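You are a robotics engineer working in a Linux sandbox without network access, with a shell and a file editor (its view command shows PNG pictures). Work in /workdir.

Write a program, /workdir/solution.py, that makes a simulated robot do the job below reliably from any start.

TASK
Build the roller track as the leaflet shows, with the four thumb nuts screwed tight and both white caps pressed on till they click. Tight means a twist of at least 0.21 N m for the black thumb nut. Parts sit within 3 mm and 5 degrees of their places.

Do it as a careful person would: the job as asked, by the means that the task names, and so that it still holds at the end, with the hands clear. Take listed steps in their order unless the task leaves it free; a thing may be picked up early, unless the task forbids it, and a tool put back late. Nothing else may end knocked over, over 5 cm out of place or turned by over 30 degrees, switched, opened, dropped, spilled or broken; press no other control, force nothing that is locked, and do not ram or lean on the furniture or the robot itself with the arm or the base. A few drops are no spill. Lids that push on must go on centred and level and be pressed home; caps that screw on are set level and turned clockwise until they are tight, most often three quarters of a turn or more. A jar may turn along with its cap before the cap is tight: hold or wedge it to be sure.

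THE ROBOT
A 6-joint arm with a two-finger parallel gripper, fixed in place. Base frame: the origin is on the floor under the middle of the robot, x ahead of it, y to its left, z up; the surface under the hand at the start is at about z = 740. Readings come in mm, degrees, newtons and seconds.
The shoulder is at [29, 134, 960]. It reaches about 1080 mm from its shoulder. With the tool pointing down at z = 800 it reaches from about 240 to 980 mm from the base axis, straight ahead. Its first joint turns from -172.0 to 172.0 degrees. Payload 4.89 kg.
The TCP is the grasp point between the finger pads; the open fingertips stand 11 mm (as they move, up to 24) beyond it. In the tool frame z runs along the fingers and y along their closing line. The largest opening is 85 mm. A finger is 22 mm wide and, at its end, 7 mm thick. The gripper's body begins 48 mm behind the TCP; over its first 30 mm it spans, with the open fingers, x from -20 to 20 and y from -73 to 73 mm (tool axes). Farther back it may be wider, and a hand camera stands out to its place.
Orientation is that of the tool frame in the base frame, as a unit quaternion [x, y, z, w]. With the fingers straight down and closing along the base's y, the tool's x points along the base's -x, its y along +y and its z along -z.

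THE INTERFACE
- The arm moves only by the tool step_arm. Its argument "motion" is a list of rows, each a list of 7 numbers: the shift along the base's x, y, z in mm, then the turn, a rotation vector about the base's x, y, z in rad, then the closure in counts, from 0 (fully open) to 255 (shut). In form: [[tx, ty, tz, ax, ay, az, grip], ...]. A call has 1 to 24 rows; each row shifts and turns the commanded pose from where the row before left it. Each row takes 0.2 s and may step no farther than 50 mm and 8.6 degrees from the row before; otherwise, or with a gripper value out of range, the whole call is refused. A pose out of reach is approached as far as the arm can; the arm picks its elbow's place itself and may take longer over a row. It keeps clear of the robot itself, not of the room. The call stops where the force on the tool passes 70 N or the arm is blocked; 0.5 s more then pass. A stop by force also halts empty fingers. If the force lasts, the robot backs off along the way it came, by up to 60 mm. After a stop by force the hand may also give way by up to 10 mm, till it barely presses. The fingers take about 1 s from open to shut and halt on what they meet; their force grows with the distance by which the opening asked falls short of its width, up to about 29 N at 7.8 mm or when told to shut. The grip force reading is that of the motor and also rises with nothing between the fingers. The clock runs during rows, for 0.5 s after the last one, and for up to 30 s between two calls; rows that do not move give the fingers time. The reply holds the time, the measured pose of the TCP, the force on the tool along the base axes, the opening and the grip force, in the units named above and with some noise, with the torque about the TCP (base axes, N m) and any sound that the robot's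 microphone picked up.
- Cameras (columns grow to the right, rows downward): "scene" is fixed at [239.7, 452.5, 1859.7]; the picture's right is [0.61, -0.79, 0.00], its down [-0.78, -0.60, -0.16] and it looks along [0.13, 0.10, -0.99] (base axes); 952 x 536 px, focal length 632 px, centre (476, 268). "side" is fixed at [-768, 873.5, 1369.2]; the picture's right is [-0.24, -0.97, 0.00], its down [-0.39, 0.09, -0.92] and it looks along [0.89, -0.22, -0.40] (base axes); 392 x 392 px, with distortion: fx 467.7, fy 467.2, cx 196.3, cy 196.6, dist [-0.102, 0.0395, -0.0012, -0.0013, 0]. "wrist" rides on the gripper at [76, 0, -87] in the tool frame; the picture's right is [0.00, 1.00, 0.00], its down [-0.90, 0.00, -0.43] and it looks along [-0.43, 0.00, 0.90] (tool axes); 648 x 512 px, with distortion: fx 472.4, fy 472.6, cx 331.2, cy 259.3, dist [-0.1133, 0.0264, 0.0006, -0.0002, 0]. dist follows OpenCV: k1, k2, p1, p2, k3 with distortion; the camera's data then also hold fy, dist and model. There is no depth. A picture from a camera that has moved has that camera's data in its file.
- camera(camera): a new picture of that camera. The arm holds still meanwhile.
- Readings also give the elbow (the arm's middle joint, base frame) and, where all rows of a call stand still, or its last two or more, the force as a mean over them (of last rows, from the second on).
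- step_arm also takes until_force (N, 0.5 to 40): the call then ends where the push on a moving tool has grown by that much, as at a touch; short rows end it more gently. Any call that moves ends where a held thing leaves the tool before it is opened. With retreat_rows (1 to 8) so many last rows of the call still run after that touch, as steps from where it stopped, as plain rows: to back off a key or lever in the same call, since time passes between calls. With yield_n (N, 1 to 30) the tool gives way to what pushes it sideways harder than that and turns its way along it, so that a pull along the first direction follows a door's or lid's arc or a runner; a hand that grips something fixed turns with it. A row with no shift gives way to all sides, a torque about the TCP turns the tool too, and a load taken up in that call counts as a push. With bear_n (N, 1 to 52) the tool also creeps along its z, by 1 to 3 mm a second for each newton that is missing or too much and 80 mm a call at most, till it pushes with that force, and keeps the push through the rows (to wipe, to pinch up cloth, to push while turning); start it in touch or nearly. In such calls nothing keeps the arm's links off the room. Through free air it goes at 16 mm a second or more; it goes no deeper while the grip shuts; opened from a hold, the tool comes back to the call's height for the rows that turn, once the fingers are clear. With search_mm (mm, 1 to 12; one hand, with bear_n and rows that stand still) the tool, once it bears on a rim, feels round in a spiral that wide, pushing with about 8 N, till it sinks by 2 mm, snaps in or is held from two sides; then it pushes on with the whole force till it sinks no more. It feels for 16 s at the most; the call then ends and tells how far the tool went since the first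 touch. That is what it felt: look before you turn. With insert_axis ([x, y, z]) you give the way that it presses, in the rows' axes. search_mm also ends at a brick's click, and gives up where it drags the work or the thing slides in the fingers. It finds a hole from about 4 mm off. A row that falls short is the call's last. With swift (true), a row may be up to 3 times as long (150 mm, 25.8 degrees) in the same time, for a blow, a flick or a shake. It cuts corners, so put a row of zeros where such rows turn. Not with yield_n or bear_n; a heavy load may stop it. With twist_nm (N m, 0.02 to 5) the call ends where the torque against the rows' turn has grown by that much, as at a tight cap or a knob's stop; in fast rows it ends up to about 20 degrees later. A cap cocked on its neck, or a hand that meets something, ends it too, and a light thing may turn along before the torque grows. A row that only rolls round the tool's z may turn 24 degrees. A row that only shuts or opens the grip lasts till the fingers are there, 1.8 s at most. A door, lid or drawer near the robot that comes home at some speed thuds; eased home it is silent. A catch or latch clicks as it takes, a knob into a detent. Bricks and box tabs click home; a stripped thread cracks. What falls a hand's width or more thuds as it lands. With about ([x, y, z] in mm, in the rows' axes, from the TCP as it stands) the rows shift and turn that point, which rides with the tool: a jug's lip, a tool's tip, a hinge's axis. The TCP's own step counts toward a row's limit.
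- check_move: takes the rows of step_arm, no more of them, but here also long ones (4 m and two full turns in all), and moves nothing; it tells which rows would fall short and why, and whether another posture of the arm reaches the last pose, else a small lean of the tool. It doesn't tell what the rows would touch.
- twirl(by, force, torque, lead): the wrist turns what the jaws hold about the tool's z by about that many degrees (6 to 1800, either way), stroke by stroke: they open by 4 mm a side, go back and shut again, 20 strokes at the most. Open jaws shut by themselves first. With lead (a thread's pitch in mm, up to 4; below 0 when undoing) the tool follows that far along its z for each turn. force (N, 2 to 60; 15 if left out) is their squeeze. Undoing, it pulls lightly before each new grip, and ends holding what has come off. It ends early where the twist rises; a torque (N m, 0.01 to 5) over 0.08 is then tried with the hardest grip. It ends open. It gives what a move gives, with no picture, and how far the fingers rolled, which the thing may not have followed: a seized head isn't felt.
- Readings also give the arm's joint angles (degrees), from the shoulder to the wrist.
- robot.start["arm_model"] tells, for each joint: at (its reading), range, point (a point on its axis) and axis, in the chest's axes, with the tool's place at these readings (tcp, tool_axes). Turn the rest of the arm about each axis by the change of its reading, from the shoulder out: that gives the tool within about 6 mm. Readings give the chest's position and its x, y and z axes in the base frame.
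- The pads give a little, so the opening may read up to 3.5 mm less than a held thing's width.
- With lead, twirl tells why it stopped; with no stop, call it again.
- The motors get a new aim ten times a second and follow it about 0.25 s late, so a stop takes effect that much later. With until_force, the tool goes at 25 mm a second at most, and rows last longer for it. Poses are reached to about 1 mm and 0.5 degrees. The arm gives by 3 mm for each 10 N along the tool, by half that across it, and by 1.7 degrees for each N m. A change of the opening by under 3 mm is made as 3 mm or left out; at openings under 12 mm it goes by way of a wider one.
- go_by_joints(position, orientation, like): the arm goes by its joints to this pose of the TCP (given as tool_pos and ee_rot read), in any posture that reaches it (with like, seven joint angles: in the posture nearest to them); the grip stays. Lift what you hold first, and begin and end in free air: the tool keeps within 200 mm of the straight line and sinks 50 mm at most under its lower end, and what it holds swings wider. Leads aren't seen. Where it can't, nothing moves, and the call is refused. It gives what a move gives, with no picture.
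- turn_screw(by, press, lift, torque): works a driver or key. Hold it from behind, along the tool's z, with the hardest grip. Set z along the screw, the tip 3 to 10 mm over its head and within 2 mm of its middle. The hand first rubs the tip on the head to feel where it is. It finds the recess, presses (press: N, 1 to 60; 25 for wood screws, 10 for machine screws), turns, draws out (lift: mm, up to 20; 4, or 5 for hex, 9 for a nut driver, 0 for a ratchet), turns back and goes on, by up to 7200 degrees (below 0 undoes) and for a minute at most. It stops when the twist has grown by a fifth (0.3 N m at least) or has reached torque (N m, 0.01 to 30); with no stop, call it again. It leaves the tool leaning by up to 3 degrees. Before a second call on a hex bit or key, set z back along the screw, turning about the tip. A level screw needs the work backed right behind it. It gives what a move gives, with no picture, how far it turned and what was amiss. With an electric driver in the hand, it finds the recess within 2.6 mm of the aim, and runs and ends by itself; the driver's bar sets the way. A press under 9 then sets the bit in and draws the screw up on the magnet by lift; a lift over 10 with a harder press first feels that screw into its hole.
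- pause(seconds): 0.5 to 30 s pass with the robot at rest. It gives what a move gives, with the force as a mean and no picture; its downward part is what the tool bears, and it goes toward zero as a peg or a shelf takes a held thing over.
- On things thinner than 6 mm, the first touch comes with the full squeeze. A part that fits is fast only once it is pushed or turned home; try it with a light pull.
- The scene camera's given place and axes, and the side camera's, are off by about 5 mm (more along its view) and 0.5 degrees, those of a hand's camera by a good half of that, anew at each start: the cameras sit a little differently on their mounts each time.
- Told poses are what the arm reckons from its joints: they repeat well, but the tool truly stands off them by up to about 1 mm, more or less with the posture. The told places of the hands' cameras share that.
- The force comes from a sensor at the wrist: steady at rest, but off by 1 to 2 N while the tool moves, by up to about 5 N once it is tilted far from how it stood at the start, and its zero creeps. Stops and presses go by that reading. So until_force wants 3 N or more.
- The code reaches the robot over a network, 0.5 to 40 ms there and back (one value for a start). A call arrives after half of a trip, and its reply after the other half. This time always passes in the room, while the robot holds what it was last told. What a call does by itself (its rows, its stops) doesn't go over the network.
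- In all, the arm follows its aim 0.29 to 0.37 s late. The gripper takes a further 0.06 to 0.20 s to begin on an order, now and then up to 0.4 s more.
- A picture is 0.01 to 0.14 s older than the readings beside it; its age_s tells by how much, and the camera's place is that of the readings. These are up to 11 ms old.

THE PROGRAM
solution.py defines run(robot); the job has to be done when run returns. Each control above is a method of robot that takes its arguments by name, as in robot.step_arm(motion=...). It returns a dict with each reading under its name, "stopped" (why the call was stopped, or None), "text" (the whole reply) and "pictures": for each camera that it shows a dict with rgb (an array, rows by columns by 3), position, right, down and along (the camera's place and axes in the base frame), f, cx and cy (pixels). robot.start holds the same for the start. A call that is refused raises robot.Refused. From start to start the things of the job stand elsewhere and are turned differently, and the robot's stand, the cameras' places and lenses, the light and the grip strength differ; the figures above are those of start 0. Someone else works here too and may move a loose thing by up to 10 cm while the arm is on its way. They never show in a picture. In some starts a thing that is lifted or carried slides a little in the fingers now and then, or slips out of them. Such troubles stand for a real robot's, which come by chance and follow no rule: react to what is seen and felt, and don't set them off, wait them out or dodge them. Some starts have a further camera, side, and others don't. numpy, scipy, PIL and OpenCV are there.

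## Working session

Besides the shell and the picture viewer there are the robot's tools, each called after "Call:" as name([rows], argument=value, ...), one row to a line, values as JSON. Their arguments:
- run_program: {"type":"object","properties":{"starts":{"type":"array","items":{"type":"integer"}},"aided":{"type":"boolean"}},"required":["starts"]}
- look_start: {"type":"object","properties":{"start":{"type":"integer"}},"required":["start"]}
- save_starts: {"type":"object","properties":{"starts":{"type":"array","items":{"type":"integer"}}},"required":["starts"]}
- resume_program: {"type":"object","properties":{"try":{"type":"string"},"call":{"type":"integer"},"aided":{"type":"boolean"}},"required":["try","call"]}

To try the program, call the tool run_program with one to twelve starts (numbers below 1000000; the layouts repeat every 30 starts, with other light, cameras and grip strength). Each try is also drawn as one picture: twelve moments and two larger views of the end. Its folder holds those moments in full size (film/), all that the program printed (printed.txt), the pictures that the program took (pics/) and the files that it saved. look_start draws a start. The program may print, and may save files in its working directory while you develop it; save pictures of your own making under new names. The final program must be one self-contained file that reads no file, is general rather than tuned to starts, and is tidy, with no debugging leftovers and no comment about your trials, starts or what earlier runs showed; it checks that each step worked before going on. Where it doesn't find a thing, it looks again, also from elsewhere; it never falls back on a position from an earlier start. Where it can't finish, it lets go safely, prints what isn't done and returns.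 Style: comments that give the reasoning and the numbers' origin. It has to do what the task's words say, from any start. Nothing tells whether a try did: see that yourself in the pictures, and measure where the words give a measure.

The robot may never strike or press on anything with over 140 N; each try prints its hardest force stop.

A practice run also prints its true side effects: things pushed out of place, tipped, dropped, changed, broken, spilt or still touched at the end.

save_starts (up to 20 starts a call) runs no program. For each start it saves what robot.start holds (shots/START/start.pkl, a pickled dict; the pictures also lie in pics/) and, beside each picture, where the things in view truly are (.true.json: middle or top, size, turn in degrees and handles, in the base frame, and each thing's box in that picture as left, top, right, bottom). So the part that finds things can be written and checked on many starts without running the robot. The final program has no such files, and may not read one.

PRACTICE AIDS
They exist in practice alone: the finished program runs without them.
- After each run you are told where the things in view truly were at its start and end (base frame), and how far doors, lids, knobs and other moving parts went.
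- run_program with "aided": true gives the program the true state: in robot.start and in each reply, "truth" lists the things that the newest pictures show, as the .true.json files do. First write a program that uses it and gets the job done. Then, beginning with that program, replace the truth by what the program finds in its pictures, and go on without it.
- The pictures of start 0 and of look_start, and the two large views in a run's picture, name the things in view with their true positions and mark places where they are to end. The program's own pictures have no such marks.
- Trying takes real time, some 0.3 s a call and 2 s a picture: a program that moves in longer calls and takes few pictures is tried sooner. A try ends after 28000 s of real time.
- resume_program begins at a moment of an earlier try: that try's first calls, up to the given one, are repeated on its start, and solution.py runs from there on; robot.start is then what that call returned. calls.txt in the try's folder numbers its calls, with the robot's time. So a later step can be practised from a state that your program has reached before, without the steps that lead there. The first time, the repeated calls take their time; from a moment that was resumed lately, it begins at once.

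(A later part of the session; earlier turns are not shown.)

Call:
run_program(starts=[120,121,123,125,126,127,129,130,131,136,141,147])

```text
start 120: the program ran to its end; ended at 1983 s after 865 calls; force stops 0; side effects: none; picture: runs/035_start120/film.png
truly, at the start (base frame, mm): notched rail middle [306.0, 688.0, 764.0], turned -135.0 degrees; guide bar middle [191.0, 731.0, 760.0], turned -136.0 degrees; notched rail middle [267.0, 727.0, 764.0], turned 45.0 degrees; guide bar middle [207.0, 868.0, 760.0], turned -147.0 degrees; track roller middle [581.0, 220.0, 766.0], turned 45.0 degrees; track roller middle [619.0, 259.0, 766.0], turned 45.0 degrees; track roller middle [658.0, 298.0, 766.0], turned 45.0 degrees; track roller middle [697.0, 337.0, 766.0], turned 45.0 degrees; track roller middle [736.0, 375.0, 766.0], turned 45.0 degrees; track roller middle [775.0, 414.0, 766.0], turned 45.0 degrees; end stop middle [438.0, 448.0, 775.0], turned -147.0 degrees; black thumb nut middle [290.0, 441.0, 755.0], turned -51.0 degrees; black thumb nut middle [330.0, 515.0, 760.0], turned -28.0 degrees; black thumb nut middle [244.0, 521.0, 760.0], turned -172.0 degrees; black thumb nut middle [374.0, 436.0, 760.0], turned -45.0 degrees; pin cap middle [491.0, 286.0, 760.0], turned 89.0 degrees
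truly, at the end (base frame, mm): notched rail middle [560.0, 632.0, 778.0], turned -45.0 degrees; guide bar middle [560.0, 632.0, 798.0], turned 135.0 degrees; notched rail middle [441.0, 512.0, 778.0], turned 135.0 degrees; guide bar middle [440.0, 512.0, 798.0], turned 135.0 degrees; track roller middle [422.0, 652.0, 782.0], turned 135.0 degrees; track roller middle [453.0, 620.0, 782.0], turned 135.0 degrees; track roller middle [485.0, 588.0, 782.0], turned 135.0 degrees; track roller middle [517.0, 557.0, 782.0], turned 135.0 degrees; track roller middle [549.0, 525.0, 782.0], turned 135.0 degrees; track roller middle [581.0, 493.0, 782.0], turned 135.0 degrees; end stop middle [600.0, 473.0, 789.0], turned 135.0 degrees; black thumb nut middle [462.0, 731.0, 814.0], turned 112.0 degrees; black thumb nut middle [660.0, 533.0, 814.0], turned 86.0 degrees; black thumb nut middle [539.0, 413.0, 814.0], turned -76.0 degrees; black thumb nut middle [341.0, 611.0, 814.0], turned 94.0 degrees; pin cap middle [580.0, 453.0, 821.0], turned 113.0 degrees
near rail: the part has slipped out of the fingers
roller 5: the part has slipped out of the fingers
The roller track is built.

start 121: the program ran to its end; ended at 1859 s after 871 calls; force stops 0; side effects: none; picture: runs/035_start121/film.png
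truly, at the start (base frame, mm): notched rail middle [448.0, 759.0, 764.0], turned -135.0 degrees; guide bar middle [373.0, 840.0, 760.0], turned 45.0 degrees; notched rail middle [443.0, 836.0, 764.0], turned -139.0 degrees; guide bar middle [254.0, 906.0, 756.0], turned -117.0 degrees; track roller middle [722.0, 291.0, 766.0], turned 45.0 degrees; track roller middle [761.0, 330.0, 766.0], turned 45.0 degrees; track roller middle [800.0, 368.0, 766.0], turned 45.0 degrees; track roller middle [839.0, 407.0, 766.0], turned 45.0 degrees; track roller middle [878.0, 446.0, 766.0], turned 45.0 degrees; track roller middle [916.0, 485.0, 766.0], turned 45.0 degrees; end stop middle [617.0, 462.0, 775.0], turned 45.0 degrees; black thumb nut middle [354.0, 599.0, 753.0], turned -76.0 degrees; black thumb nut middle [463.0, 623.0, 760.0], turned 96.0 degrees; black thumb nut middle [459.0, 528.0, 760.0], turned 13.0 degrees; black thumb nut middle [531.0, 487.0, 760.0], turned 120.0 degrees; pin cap middle [619.0, 389.0, 760.0], turned 32.0 degrees
truly, at the end (base frame, mm): notched rail middle [703.0, 701.0, 778.0], turned -45.0 degrees; guide bar middle [702.0, 702.0, 798.0], turned -45.0 degrees; notched rail middle [582.0, 581.0, 778.0], turned 135.0 degrees; guide bar middle [582.0, 581.0, 798.0], turned 135.0 degrees; track roller middle [563.0, 721.0, 782.0], turned 135.0 degrees; track roller middle [595.0, 689.0, 782.0], turned 135.0 degrees; track roller middle [627.0, 657.0, 782.0], turned 135.0 degrees; track roller middle [659.0, 626.0, 782.0], turned 135.0 degrees; track roller middle [691.0, 594.0, 782.0], turned 135.0 degrees; track roller middle [723.0, 563.0, 782.0], turned 135.0 degrees; end stop middle [741.0, 542.0, 789.0], turned 135.0 degrees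; black thumb nut middle [603.0, 800.0, 814.0], turned -51.0 degrees; black thumb nut middle [801.0, 602.0, 814.0], turned 117.0 degrees; black thumb nut middle [483.0, 680.0, 814.0], turned 138.0 degrees; black thumb nut middle [681.0, 482.0, 814.0], turned -115.0 degrees; pin cap middle [761.0, 562.0, 821.0], turned 34.0 degrees
The roller track is built.

start 123: the program ran to its end; ended at 1825 s after 813 calls; force stops 0; side effects: none; picture: runs/035_start123/film.png
truly, at the start (base frame, mm): notched rail middle [377.0, 688.0, 764.0], turned -135.0 degrees; guide bar middle [235.0, 895.0, 749.0], turned -143.0 degrees; notched rail middle [338.0, 727.0, 764.0], turned 45.0 degrees; guide bar middle [244.0, 774.0, 760.0], turned 41.0 degrees; track roller middle [651.0, 220.0, 766.0], turned 45.0 degrees; track roller middle [690.0, 259.0, 766.0], turned 45.0 degrees; track roller middle [729.0, 298.0, 766.0], turned 45.0 degrees; track roller middle [768.0, 337.0, 766.0], turned 45.0 degrees; track roller middle [807.0, 375.0, 766.0], turned 45.0 degrees; track roller middle [846.0, 414.0, 766.0], turned 45.0 degrees; end stop middle [585.0, 325.0, 775.0], turned 119.0 degrees; black thumb nut middle [361.0, 467.0, 760.0], turned -169.0 degrees; black thumb nut middle [326.0, 549.0, 760.0], turned -24.0 degrees; black thumb nut middle [499.0, 307.0, 755.0], turned 135.0 degrees; black thumb nut middle [426.0, 452.0, 760.0], turned 32.0 degrees; pin cap middle [435.0, 397.0, 760.0], turned 93.0 degrees
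truly, at the end (base frame, mm): notched rail middle [512.0, 511.0, 778.0], turned 135.0 degrees; guide bar middle [512.0, 511.0, 798.0], turned 135.0 degrees; notched rail middle [631.0, 631.0, 778.0], turned -45.0 degrees; guide bar middle [632.0, 631.0, 798.0], turned -45.0 degrees; track roller middle [492.0, 651.0, 782.0], turned 135.0 degrees; track roller middle [524.0, 620.0, 782.0], turned 135.0 degrees; track roller middle [556.0, 587.0, 782.0], turned 135.0 degrees; track roller middle [588.0, 556.0, 782.0], turned 135.0 degrees; track roller middle [619.0, 524.0, 782.0], turned 135.0 degrees; track roller middle [651.0, 492.0, 782.0], turned 135.0 degrees; end stop middle [671.0, 472.0, 789.0], turned 135.0 degrees; black thumb nut middle [412.0, 610.0, 814.0], turned -40.0 degrees; black thumb nut middle [730.0, 532.0, 814.0], turned 88.0 degrees; black thumb nut middle [532.0, 730.0, 814.0], turned -104.0 degrees; black thumb nut middle [610.0, 412.0, 814.0], turned 136.0 degrees; pin cap middle [690.0, 492.0, 821.0], turned 94.0 degrees
far rail: the rail is no longer where it was
The roller track is built.

start 125: the program ran to its end; ended at 1804 s after 803 calls; force stops 0; side effects: none; picture: runs/035_start125/film.png
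truly, at the start (base frame, mm): notched rail middle [342.0, 794.0, 764.0], turned -135.0 degrees; guide bar middle [267.0, 875.0, 760.0], turned 45.0 degrees; notched rail middle [303.0, 833.0, 764.0], turned 45.0 degrees; guide bar middle [189.0, 952.0, 759.0], turned 67.0 degrees; track roller middle [616.0, 326.0, 766.0], turned 45.0 degrees; track roller middle [655.0, 365.0, 766.0], turned 45.0 degrees; track roller middle [694.0, 404.0, 766.0], turned 45.0 degrees; track roller middle [733.0, 443.0, 766.0], turned 45.0 degrees; track roller middle [771.0, 482.0, 766.0], turned 45.0 degrees; track roller middle [810.0, 520.0, 766.0], turned 45.0 degrees; end stop middle [532.0, 463.0, 775.0], turned -140.0 degrees; black thumb nut middle [331.0, 684.0, 760.0], turned -45.0 degrees; black thumb nut middle [336.0, 616.0, 760.0], turned -45.0 degrees; black thumb nut middle [280.0, 629.0, 760.0], turned -121.0 degrees; black thumb nut middle [423.0, 513.0, 760.0], turned -164.0 degrees; pin cap middle [520.0, 392.0, 760.0], turned 97.0 degrees
truly, at the end (base frame, mm): notched rail middle [477.0, 616.0, 778.0], turned 135.0 degrees; guide bar middle [596.0, 737.0, 798.0], turned 135.0 degrees; notched rail middle [596.0, 737.0, 778.0], turned -45.0 degrees; guide bar middle [476.0, 618.0, 798.0], turned 135.0 degrees; track roller middle [458.0, 757.0, 782.0], turned 135.0 degrees; track roller middle [489.0, 725.0, 782.0], turned 135.0 degrees; track roller middle [520.0, 693.0, 782.0], turned 135.0 degrees; track roller middle [553.0, 661.0, 782.0], turned 135.0 degrees; track roller middle [585.0, 630.0, 782.0], turned 135.0 degrees; track roller middle [616.0, 597.0, 782.0], turned 135.0 degrees; end stop middle [636.0, 578.0, 789.0], turned -45.0 degrees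; black thumb nut middle [497.0, 836.0, 814.0], turned -17.0 degrees; black thumb nut middle [695.0, 638.0, 814.0], turned 59.0 degrees; black thumb nut middle [575.0, 518.0, 814.0], turned -31.0 degrees; black thumb nut middle [377.0, 716.0, 814.0], turned -29.0 degrees; pin cap middle [655.0, 598.0, 821.0], turned 99.0 degrees
far rail: the rail is no longer where it was
The roller track is built.

start 126: the program ran to its end; ended at 1831 s after 823 calls; force stops 0; side effects: none; picture: runs/035_start126/film.png
truly, at the start (base frame, mm): notched rail middle [412.0, 794.0, 764.0], turned -135.0 degrees; guide bar middle [332.0, 861.0, 760.0], turned -140.0 degrees; notched rail middle [373.0, 833.0, 764.0], turned 45.0 degrees; guide bar middle [278.0, 983.0, 748.0], turned 45.0 degrees; track roller middle [687.0, 326.0, 766.0], turned 45.0 degrees; track roller middle [726.0, 365.0, 766.0], turned 45.0 degrees; track roller middle [764.0, 404.0, 766.0], turned 45.0 degrees; track roller middle [803.0, 443.0, 766.0], turned 45.0 degrees; track roller middle [842.0, 482.0, 766.0], turned 45.0 degrees; track roller middle [881.0, 520.0, 766.0], turned 45.0 degrees; end stop middle [582.0, 497.0, 775.0], turned 45.0 degrees; black thumb nut middle [433.0, 585.0, 760.0], turned -114.0 degrees; black thumb nut middle [487.0, 483.0, 760.0], turned -151.0 degrees; black thumb nut middle [556.0, 451.0, 760.0], turned -37.0 degrees; black thumb nut middle [349.0, 653.0, 760.0], turned 166.0 degrees; pin cap middle [433.0, 663.0, 760.0], turned 158.0 degrees
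truly, at the end (base frame, mm): notched rail middle [667.0, 738.0, 778.0], turned -45.0 degrees; guide bar middle [667.0, 738.0, 798.0], turned 135.0 degrees; notched rail middle [547.0, 618.0, 778.0], turned 135.0 degrees; guide bar middle [547.0, 618.0, 798.0], turned -45.0 degrees; track roller middle [528.0, 757.0, 782.0], turned 135.0 degrees; track roller middle [560.0, 726.0, 782.0], turned 135.0 degrees; track roller middle [590.0, 694.0, 782.0], turned 135.0 degrees; track roller middle [623.0, 662.0, 782.0], turned 135.0 degrees; track roller middle [655.0, 630.0, 782.0], turned 135.0 degrees; track roller middle [686.0, 598.0, 782.0], turned 135.0 degrees; end stop middle [706.0, 579.0, 789.0], turned 135.0 degrees; black thumb nut middle [766.0, 638.0, 814.0], turned -90.0 degrees; black thumb nut middle [448.0, 716.0, 814.0], turned 2.0 degrees; black thumb nut middle [646.0, 518.0, 814.0], turned 89.0 degrees; black thumb nut middle [568.0, 836.0, 814.0], turned -173.0 degrees; pin cap middle [686.0, 558.0, 821.0], turned 146.0 degrees
The roller track is built.

start 127: the program ran to its end; ended at 1980 s after 902 calls; force stops 0; side effects: none; picture: runs/035_start127/film.png
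truly, at the start (base frame, mm): notched rail middle [377.0, 759.0, 764.0], turned -135.0 degrees; guide bar middle [303.0, 840.0, 760.0], turned 45.0 degrees; notched rail middle [338.0, 798.0, 764.0], turned 45.0 degrees; guide bar middle [315.0, 900.0, 760.0], turned 46.0 degrees; track roller middle [651.0, 291.0, 766.0], turned 45.0 degrees; track roller middle [690.0, 330.0, 766.0], turned 45.0 degrees; track roller middle [729.0, 368.0, 766.0], turned 45.0 degrees; track roller middle [768.0, 407.0, 766.0], turned 45.0 degrees; track roller middle [807.0, 446.0, 766.0], turned 45.0 degrees; track roller middle [846.0, 485.0, 766.0], turned 45.0 degrees; end stop middle [547.0, 462.0, 775.0], turned 45.0 degrees; black thumb nut middle [358.0, 610.0, 760.0], turned 97.0 degrees; black thumb nut middle [389.0, 540.0, 760.0], turned -115.0 degrees; black thumb nut middle [309.0, 574.0, 754.0], turned 116.0 degrees; black thumb nut middle [448.0, 570.0, 760.0], turned 148.0 degrees; pin cap middle [436.0, 511.0, 760.0], turned -38.0 degrees
truly, at the end (base frame, mm): notched rail middle [632.0, 701.0, 778.0], turned -45.0 degrees; guide bar middle [632.0, 701.0, 798.0], turned -45.0 degrees; notched rail middle [512.0, 581.0, 778.0], turned 135.0 degrees; guide bar middle [511.0, 582.0, 798.0], turned -45.0 degrees; track roller middle [493.0, 721.0, 782.0], turned 135.0 degrees; track roller middle [525.0, 689.0, 782.0], turned 135.0 degrees; track roller middle [557.0, 657.0, 782.0], turned 135.0 degrees; track roller middle [589.0, 626.0, 782.0], turned 135.0 degrees; track roller middle [620.0, 593.0, 782.0], turned 135.0 degrees; track roller middle [652.0, 562.0, 782.0], turned 135.0 degrees; end stop middle [672.0, 543.0, 789.0], turned 135.0 degrees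; black thumb nut middle [611.0, 482.0, 814.0], turned -159.0 degrees; black thumb nut middle [413.0, 680.0, 814.0], turned 17.0 degrees; black thumb nut middle [533.0, 801.0, 814.0], turned 157.0 degrees; black thumb nut middle [731.0, 603.0, 814.0], turned -98.0 degrees; pin cap middle [690.0, 562.0, 821.0], turned -47.0 degrees
near rail: the part has slipped out of the fingers
The roller track is built.

start 129: the program ran to its end; ended at 1985 s after 914 calls; force stops 0; side effects: none; picture: runs/035_start129/film.png
truly, at the start (base frame, mm): notched rail middle [483.0, 723.0, 764.0], turned -135.0 degrees; guide bar middle [342.0, 874.0, 760.0], turned -135.0 degrees; notched rail middle [444.0, 762.0, 764.0], turned 45.0 degrees; guide bar middle [442.0, 852.0, 760.0], turned 39.0 degrees; track roller middle [757.0, 255.0, 766.0], turned 45.0 degrees; track roller middle [796.0, 294.0, 766.0], turned 45.0 degrees; track roller middle [835.0, 333.0, 766.0], turned 45.0 degrees; track roller middle [874.0, 372.0, 766.0], turned 45.0 degrees; track roller middle [913.0, 411.0, 766.0], turned 45.0 degrees; track roller middle [952.0, 450.0, 766.0], turned 45.0 degrees; end stop middle [653.0, 426.0, 775.0], turned 45.0 degrees; black thumb nut middle [482.0, 587.0, 760.0], turned 87.0 degrees; black thumb nut middle [494.0, 453.0, 755.0], turned 137.0 degrees; black thumb nut middle [518.0, 434.0, 753.0], turned 138.0 degrees; black thumb nut middle [565.0, 513.0, 760.0], turned -1.0 degrees; pin cap middle [586.0, 436.0, 760.0], turned 50.0 degrees
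truly, at the end (base frame, mm): notched rail middle [738.0, 666.0, 778.0], turned -45.0 degrees; guide bar middle [739.0, 666.0, 798.0], turned 135.0 degrees; notched rail middle [618.0, 546.0, 778.0], turned 135.0 degrees; guide bar middle [618.0, 546.0, 798.0], turned -45.0 degrees; track roller middle [598.0, 685.0, 782.0], turned 135.0 degrees; track roller middle [631.0, 654.0, 782.0], turned 135.0 degrees; track roller middle [663.0, 622.0, 782.0], turned 135.0 degrees; track roller middle [694.0, 589.0, 782.0], turned 135.0 degrees; track roller middle [726.0, 559.0, 782.0], turned 135.0 degrees; track roller middle [758.0, 527.0, 782.0], turned 135.0 degrees; end stop middle [777.0, 507.0, 789.0], turned 135.0 degrees; black thumb nut middle [716.0, 447.0, 814.0], turned -169.0 degrees; black thumb nut middle [837.0, 567.0, 814.0], turned 150.0 degrees; black thumb nut middle [639.0, 765.0, 814.0], turned 178.0 degrees; black thumb nut middle [519.0, 645.0, 814.0], turned 146.0 degrees; pin cap middle [757.0, 487.0, 821.0], turned 54.0 degrees
The roller track is built.

start 130: the program ran to its end; ended at 1976 s after 892 calls; force stops 0; side effects: none; picture: runs/035_start130/film.png
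truly, at the start (base frame, mm): notched rail middle [235.0, 688.0, 764.0], turned -135.0 degrees; guide bar middle [161.0, 769.0, 760.0], turned 45.0 degrees; notched rail middle [197.0, 727.0, 764.0], turned 45.0 degrees; guide bar middle [122.0, 808.0, 760.0], turned 45.0 degrees; track roller middle [510.0, 220.0, 766.0], turned 45.0 degrees; track roller middle [549.0, 259.0, 766.0], turned 45.0 degrees; track roller middle [588.0, 298.0, 766.0], turned 45.0 degrees; track roller middle [627.0, 337.0, 766.0], turned 45.0 degrees; track roller middle [665.0, 375.0, 766.0], turned 45.0 degrees; track roller middle [704.0, 414.0, 766.0], turned 45.0 degrees; end stop middle [286.0, 455.0, 775.0], turned 46.0 degrees; black thumb nut middle [225.0, 578.0, 760.0], turned -45.0 degrees; black thumb nut middle [159.0, 504.0, 755.0], turned 134.0 degrees; black thumb nut middle [253.0, 542.0, 760.0], turned 41.0 degrees; black thumb nut middle [256.0, 412.0, 750.0], turned 149.0 degrees; pin cap middle [381.0, 330.0, 760.0], turned 30.0 degrees
truly, at the end (base frame, mm): notched rail middle [491.0, 631.0, 778.0], turned -45.0 degrees; guide bar middle [491.0, 631.0, 798.0], turned 135.0 degrees; notched rail middle [371.0, 511.0, 778.0], turned 135.0 degrees; guide bar middle [371.0, 511.0, 798.0], turned 135.0 degrees; track roller middle [353.0, 651.0, 782.0], turned 135.0 degrees; track roller middle [382.0, 617.0, 782.0], turned 135.0 degrees; track roller middle [415.0, 587.0, 782.0], turned 135.0 degrees; track roller middle [447.0, 555.0, 782.0], turned 135.0 degrees; track roller middle [479.0, 524.0, 782.0], turned 135.0 degrees; track roller middle [510.0, 491.0, 782.0], turned 135.0 degrees; end stop middle [530.0, 472.0, 789.0], turned -45.0 degrees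; black thumb nut middle [469.0, 412.0, 814.0], turned 55.0 degrees; black thumb nut middle [392.0, 730.0, 814.0], turned 46.0 degrees; black thumb nut middle [271.0, 610.0, 814.0], turned 172.0 degrees; black thumb nut middle [590.0, 532.0, 814.0], turned -99.0 degrees; pin cap middle [549.0, 492.0, 821.0], turned 13.0 degrees
far rail: the part has slipped out of the fingers
thumb nut 1: the fingers did not get round the thumb nut
The roller track is built.

start 131: the program ran to its end; ended at 1813 s after 796 calls; force stops 0; side effects: none; picture: runs/035_start131/film.png
truly, at the start (base frame, mm): notched rail middle [377.0, 759.0, 764.0], turned -135.0 degrees; guide bar middle [303.0, 840.0, 760.0], turned 45.0 degrees; notched rail middle [338.0, 798.0, 764.0], turned 45.0 degrees; guide bar middle [285.0, 962.0, 760.0], turned 22.0 degrees; track roller middle [651.0, 291.0, 766.0], turned 45.0 degrees; track roller middle [690.0, 330.0, 766.0], turned 45.0 degrees; track roller middle [729.0, 368.0, 766.0], turned 45.0 degrees; track roller middle [768.0, 407.0, 766.0], turned 45.0 degrees; track roller middle [807.0, 446.0, 766.0], turned 45.0 degrees; track roller middle [846.0, 485.0, 766.0], turned 45.0 degrees; end stop middle [518.0, 395.0, 775.0], turned 124.0 degrees; black thumb nut middle [425.0, 479.0, 760.0], turned -112.0 degrees; black thumb nut middle [405.0, 562.0, 760.0], turned 74.0 degrees; black thumb nut middle [288.0, 594.0, 754.0], turned 180.0 degrees; black thumb nut middle [580.0, 387.0, 760.0], turned 134.0 degrees; pin cap middle [504.0, 438.0, 760.0], turned -131.0 degrees
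truly, at the end (base frame, mm): notched rail middle [632.0, 704.0, 778.0], turned -45.0 degrees; guide bar middle [632.0, 702.0, 798.0], turned -45.0 degrees; notched rail middle [511.0, 583.0, 778.0], turned 135.0 degrees; guide bar middle [511.0, 583.0, 798.0], turned -45.0 degrees; track roller middle [493.0, 723.0, 782.0], turned 135.0 degrees; track roller middle [524.0, 692.0, 782.0], turned 135.0 degrees; track roller middle [556.0, 660.0, 782.0], turned 135.0 degrees; track roller middle [588.0, 628.0, 782.0], turned 135.0 degrees; track roller middle [620.0, 596.0, 782.0], turned 135.0 degrees; track roller middle [651.0, 564.0, 782.0], turned 135.0 degrees; end stop middle [671.0, 544.0, 789.0], turned 135.0 degrees; black thumb nut middle [412.0, 681.0, 814.0], turned 2.0 degrees; black thumb nut middle [731.0, 604.0, 814.0], turned -168.0 degrees; black thumb nut middle [533.0, 802.0, 814.0], turned -96.0 degrees; black thumb nut middle [610.0, 484.0, 814.0], turned -60.0 degrees; pin cap middle [651.0, 524.0, 821.0], turned -135.0 degrees
The roller track is built.

start 136: the program ran to its end; ended at 1796 s after 795 calls; force stops 0; side effects: none; picture: runs/035_start136/film.png
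truly, at the start (base frame, mm): notched rail middle [271.0, 723.0, 764.0], turned -135.0 degrees; guide bar middle [73.0, 871.0, 749.0], turned -129.0 degrees; notched rail middle [232.0, 762.0, 764.0], turned 45.0 degrees; guide bar middle [145.0, 786.0, 760.0], turned -117.0 degrees; track roller middle [545.0, 255.0, 766.0], turned 45.0 degrees; track roller middle [584.0, 294.0, 766.0], turned 45.0 degrees; track roller middle [623.0, 333.0, 766.0], turned 45.0 degrees; track roller middle [662.0, 372.0, 766.0], turned 45.0 degrees; track roller middle [701.0, 411.0, 766.0], turned 45.0 degrees; track roller middle [740.0, 450.0, 766.0], turned 45.0 degrees; end stop middle [441.0, 426.0, 775.0], turned 45.0 degrees; black thumb nut middle [276.0, 583.0, 760.0], turned -136.0 degrees; black thumb nut middle [255.0, 524.0, 760.0], turned 80.0 degrees; black thumb nut middle [373.0, 486.0, 760.0], turned -124.0 degrees; black thumb nut middle [203.0, 555.0, 760.0], turned 109.0 degrees; pin cap middle [518.0, 402.0, 760.0], turned -126.0 degrees
truly, at the end (base frame, mm): notched rail middle [526.0, 667.0, 778.0], turned -45.0 degrees; guide bar middle [405.0, 546.0, 798.0], turned -45.0 degrees; notched rail middle [405.0, 547.0, 778.0], turned 135.0 degrees; guide bar middle [525.0, 667.0, 798.0], turned -45.0 degrees; track roller middle [386.0, 687.0, 782.0], turned 135.0 degrees; track roller middle [418.0, 655.0, 782.0], turned 135.0 degrees; track roller middle [450.0, 623.0, 782.0], turned 135.0 degrees; track roller middle [482.0, 592.0, 782.0], turned 135.0 degrees; track roller middle [514.0, 560.0, 782.0], turned 135.0 degrees; track roller middle [545.0, 528.0, 782.0], turned 135.0 degrees; end stop middle [565.0, 508.0, 789.0], turned 135.0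 degrees; black thumb nut middle [427.0, 766.0, 814.0], turned -12.0 degrees; black thumb nut middle [624.0, 568.0, 814.0], turned -148.0 degrees; black thumb nut middle [504.0, 448.0, 814.0], turned -14.0 degrees; black thumb nut middle [306.0, 646.0, 814.0], turned -127.0 degrees; pin cap middle [544.0, 488.0, 821.0], turned 174.0 degrees
thumb nut 1: the thumb nut is no longer where it was
The roller track is built.

start 141: the program ran to its end; ended at 1718 s after 756 calls; force stops 0; side effects: none; picture: runs/035_start141/film.png
truly, at the start (base frame, mm): notched rail middle [306.0, 759.0, 764.0], turned -135.0 degrees; guide bar middle [232.0, 840.0, 760.0], turned 45.0 degrees; notched rail middle [267.0, 798.0, 764.0], turned 45.0 degrees; guide bar middle [161.0, 962.0, 757.0], turned 89.0 degrees; track roller middle [581.0, 291.0, 766.0], turned 45.0 degrees; track roller middle [619.0, 330.0, 766.0], turned 45.0 degrees; track roller middle [658.0, 368.0, 766.0], turned 45.0 degrees; track roller middle [697.0, 407.0, 766.0], turned 45.0 degrees; track roller middle [736.0, 446.0, 766.0], turned 45.0 degrees; track roller middle [775.0, 485.0, 766.0], turned 45.0 degrees; end stop middle [340.0, 585.0, 775.0], turned 72.0 degrees; black thumb nut middle [264.0, 645.0, 760.0], turned 39.0 degrees; black thumb nut middle [252.0, 554.0, 755.0], turned 137.0 degrees; black thumb nut middle [351.0, 486.0, 760.0], turned 26.0 degrees; black thumb nut middle [416.0, 508.0, 760.0], turned -134.0 degrees; pin cap middle [466.0, 408.0, 760.0], turned -105.0 degrees
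truly, at the end (base frame, mm): notched rail middle [561.0, 702.0, 778.0], turned -45.0 degrees; guide bar middle [561.0, 702.0, 798.0], turned 135.0 degrees; notched rail middle [441.0, 581.0, 778.0], turned 135.0 degrees; guide bar middle [440.0, 582.0, 798.0], turned 135.0 degrees; track roller middle [422.0, 722.0, 782.0], turned 135.0 degrees; track roller middle [453.0, 690.0, 782.0], turned 135.0 degrees; track roller middle [485.0, 658.0, 782.0], turned 135.0 degrees; track roller middle [517.0, 626.0, 782.0], turned 135.0 degrees; track roller middle [549.0, 594.0, 782.0], turned 135.0 degrees; track roller middle [581.0, 563.0, 782.0], turned 135.0 degrees; end stop middle [601.0, 543.0, 789.0], turned 135.0 degrees; black thumb nut middle [660.0, 603.0, 814.0], turned 148.0 degrees; black thumb nut middle [462.0, 801.0, 814.0], turned -149.0 degrees; black thumb nut middle [342.0, 681.0, 814.0], turned 163.0 degrees; black thumb nut middle [539.0, 483.0, 814.0], turned -20.0 degrees; pin cap middle [619.0, 563.0, 821.0], turned -98.0 degrees
The roller track is built.

start 147: the program ran to its end; ended at 1800 s after 792 calls; force stops 0; side effects: none; picture: runs/035_start147/film.png
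truly, at the start (base frame, mm): notched rail middle [252.0, 631.0, 764.0], turned 45.0 degrees; guide bar middle [197.0, 734.0, 760.0], turned 45.0 degrees; notched rail middle [232.0, 692.0, 764.0], turned 45.0 degrees; guide bar middle [158.0, 773.0, 760.0], turned 45.0 degrees; track roller middle [545.0, 185.0, 766.0], turned 45.0 degrees; track roller middle [584.0, 223.0, 766.0], turned 45.0 degrees; track roller middle [623.0, 262.0, 766.0], turned 45.0 degrees; track roller middle [662.0, 301.0, 766.0], turned 45.0 degrees; track roller middle [701.0, 340.0, 766.0], turned 45.0 degrees; track roller middle [740.0, 379.0, 766.0], turned 45.0 degrees; end stop middle [436.0, 363.0, 775.0], turned 42.0 degrees; black thumb nut middle [313.0, 351.0, 750.0], turned 53.0 degrees; black thumb nut middle [211.0, 503.0, 760.0], turned 92.0 degrees; black thumb nut middle [285.0, 418.0, 760.0], turned -52.0 degrees; black thumb nut middle [358.0, 429.0, 760.0], turned 20.0 degrees; pin cap middle [470.0, 275.0, 760.0], turned 58.0 degrees
truly, at the end (base frame, mm): notched rail middle [526.0, 597.0, 778.0], turned -45.0 degrees; guide bar middle [525.0, 596.0, 798.0], turned -45.0 degrees; notched rail middle [406.0, 477.0, 778.0], turned 135.0 degrees; guide bar middle [405.0, 477.0, 798.0], turned -45.0 degrees; track roller middle [387.0, 617.0, 782.0], turned 135.0 degrees; track roller middle [419.0, 584.0, 782.0], turned 135.0 degrees; track roller middle [450.0, 553.0, 782.0], turned 135.0 degrees; track roller middle [482.0, 521.0, 782.0], turned 135.0 degrees; track roller middle [514.0, 489.0, 782.0], turned 135.0 degrees; track roller middle [546.0, 457.0, 782.0], turned 135.0 degrees; end stop middle [565.0, 437.0, 789.0], turned 135.0 degrees; black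 thumb nut middle [427.0, 695.0, 814.0], turned -167.0 degrees; black thumb nut middle [625.0, 497.0, 814.0], turned -171.0 degrees; black thumb nut middle [306.0, 575.0, 814.0], turned 86.0 degrees; black thumb nut middle [504.0, 377.0, 814.0], turned 138.0 degrees; pin cap middle [584.0, 457.0, 821.0], turned 66.0 degrees
The roller track is built.
```

```bash
cd /workdir; ls runs/035_start120 runs/035_start120/film | head -40; cat dev/mont.py | head -30; python -c "
import cv2
print(cv2.imread('runs/035_start120/film.png').shape)"
```

```text
runs/035_start120:
calls.txt
film
film.png
pics
printed.txt
solution.py

runs/035_start120/film:
00_0s.png
01_40s.png
02_118s.png
03_209s.png
04_335s.png
05_480s.png
06_664s.png
07_917s.png
08_1191s.png
09_1470s.png
10_1721s.png
11_1983s.png
import sys,pickle,cv2,numpy as np
# mont.py out cols scale files...
out,cols,sc=sys.argv[1],int(sys.argv[2]),float(sys.argv[3]); ims=[]
for f in sys.argv[4:]:
    im=pickle.load(open(f,'rb'))[0]['rgb'][...,::-1] if f.endswith('.pkl') else cv2.imread(f)
    if im.shape[:2]==(512,648): im=im[::-1,::-1]
    im=cv2.resize(np.ascontiguousarray(im),None,fx=sc,fy=sc,interpolation=cv2.INTER_CUBIC if sc>1 else cv2.INTER_AREA)
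    if ims and im.shape!=ims[0].shape: im=cv2.resize(im,ims[0].shape[1::-1])
    cv2.putText(im,f.split('/')[-1],(5,20),0,0.6,(0,0,255),2); ims.append(im)
while len(ims)%cols: ims.append(ims[0]*0)
cv2.imwrite(out,np.vstack([np.hstack(ims[i:i+cols]) for i in range(0,len(ims),cols)]))
(1000, 1280, 3)
```

View /workdir/runs/035_start120/film.png

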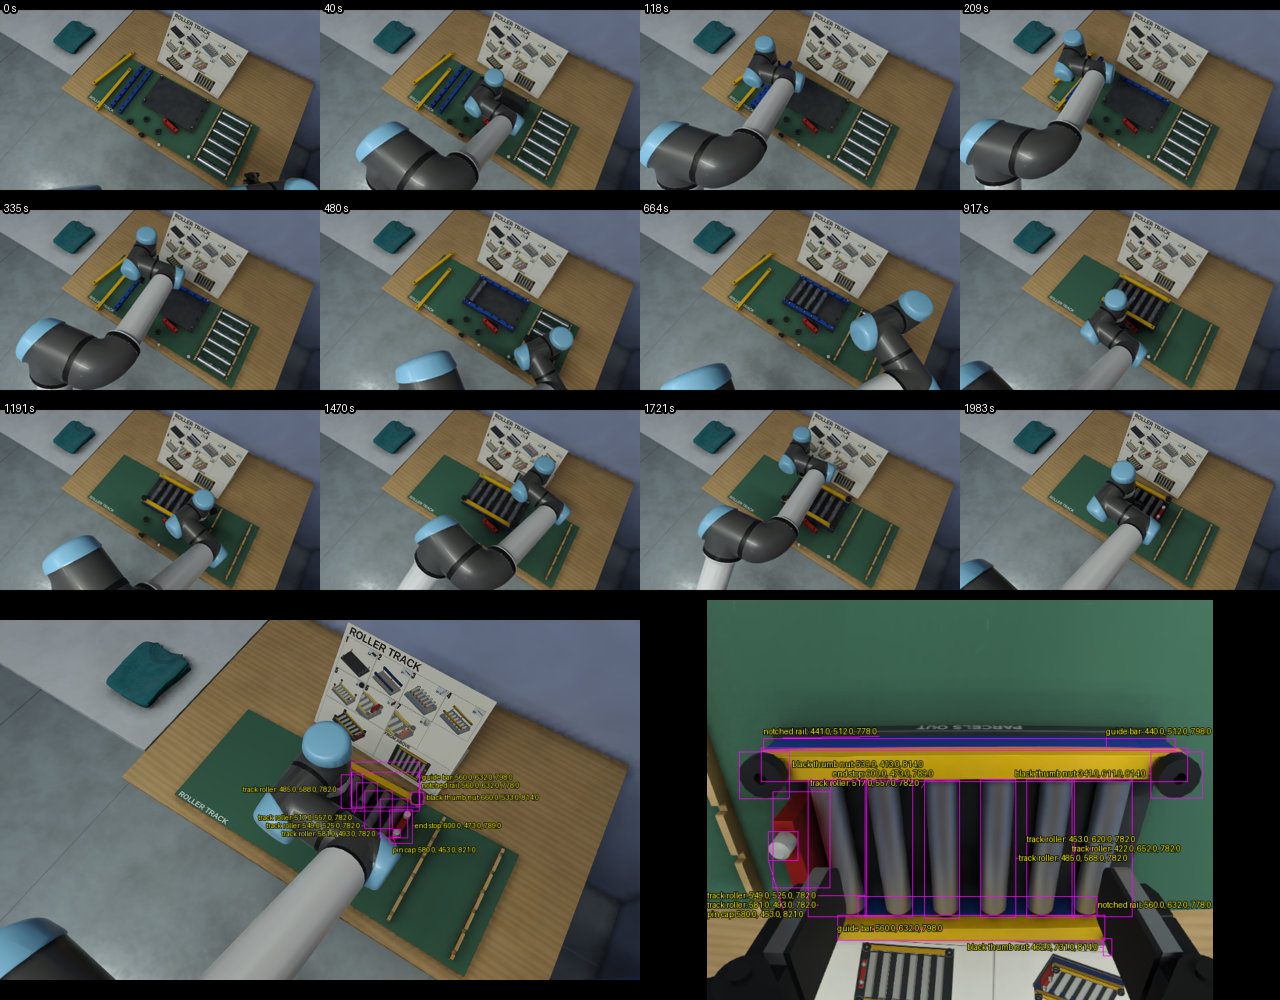

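```bash
cd /workdir; cat > dev/ends.py <<'EOF'
import sys,glob,cv2,numpy as np,json
run=sys.argv[1]; ims=[]
for d in sorted(glob.glob(f'/workdir/runs/{run}_start*')):
    f=sorted(glob.glob(d+'/film/*.png'))[-1]; im=cv2.imread(f)
    b,g,r=[im[...,i].astype(float)+5 for i in range(3)]
    m=((r/g>2.2)&(r/b>2.2)&(r>50)).astype(np.uint8); y=((r/b>2.6)&(g/b>2.2)&(r>80)).astype(np.uint8)
    n,l,st,c=cv2.connectedComponentsWithStats(cv2.dilate(m|y,np.ones((15,15),np.uint8)))
    k=1+np.argmax(st[1:,4]); cx,cy=c[k]
    h=im.shape[1]*0.085; M=np.array([[160/h,0,160-160/h*(cx+h*0.1)],[0,160/h,160-160/h*(cy+h*0.2)]])
    o=cv2.warpAffine((255*(im/255)**0.75).astype(np.uint8),M,(320,320),flags=cv2.INTER_CUBIC)
    cv2.putText(o,d.split('start')[-1],(5,20),0,0.7,(0,255,255),2); ims.append(o)
while len(ims)%4: ims.append(ims[0]*0)
cv2.imwrite('/tmp/ends.png',np.vstack([np.hstack(ims[i:i+4]) for i in range(0,len(ims),4)]))
EOF
python dev/ends.py 035; ls runs/035_start120/pics | tail -4; ls runs/035_start120/pics | wc -l
```

```text
909_wrist.json
909_wrist.png
923_wrist.json
923_wrist.png
346
```

View /tmp/ends.png

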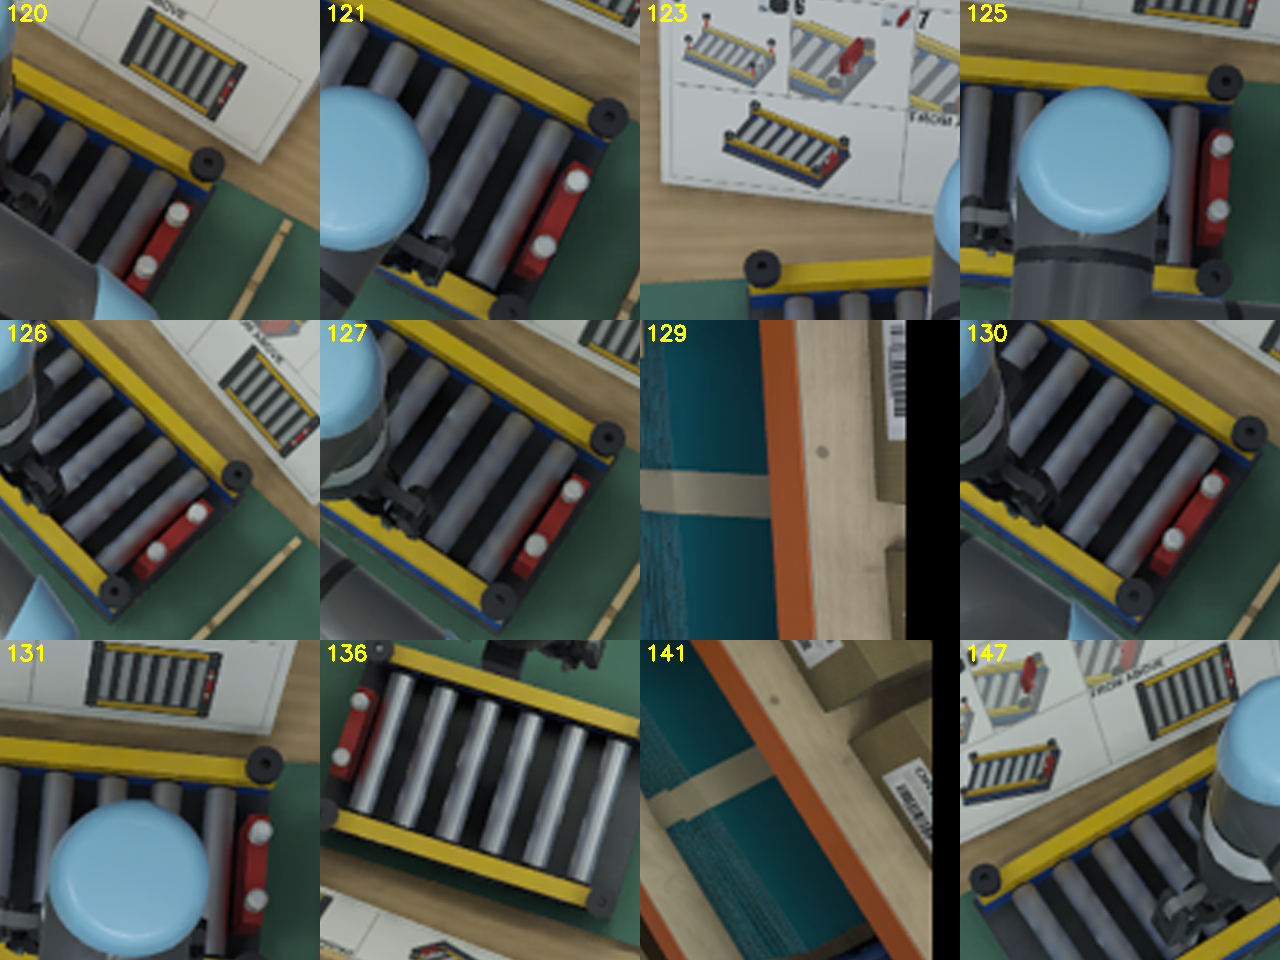

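```bash
cd /workdir; python - <<'EOF'
import cv2,numpy as np
ims=[cv2.imread(f'runs/035_start{s}/film.png')[600:] for s in (123,129,141,147)]
cv2.imwrite('/tmp/ends.png',np.vstack(ims))
EOF
```

```text
(no output)
```

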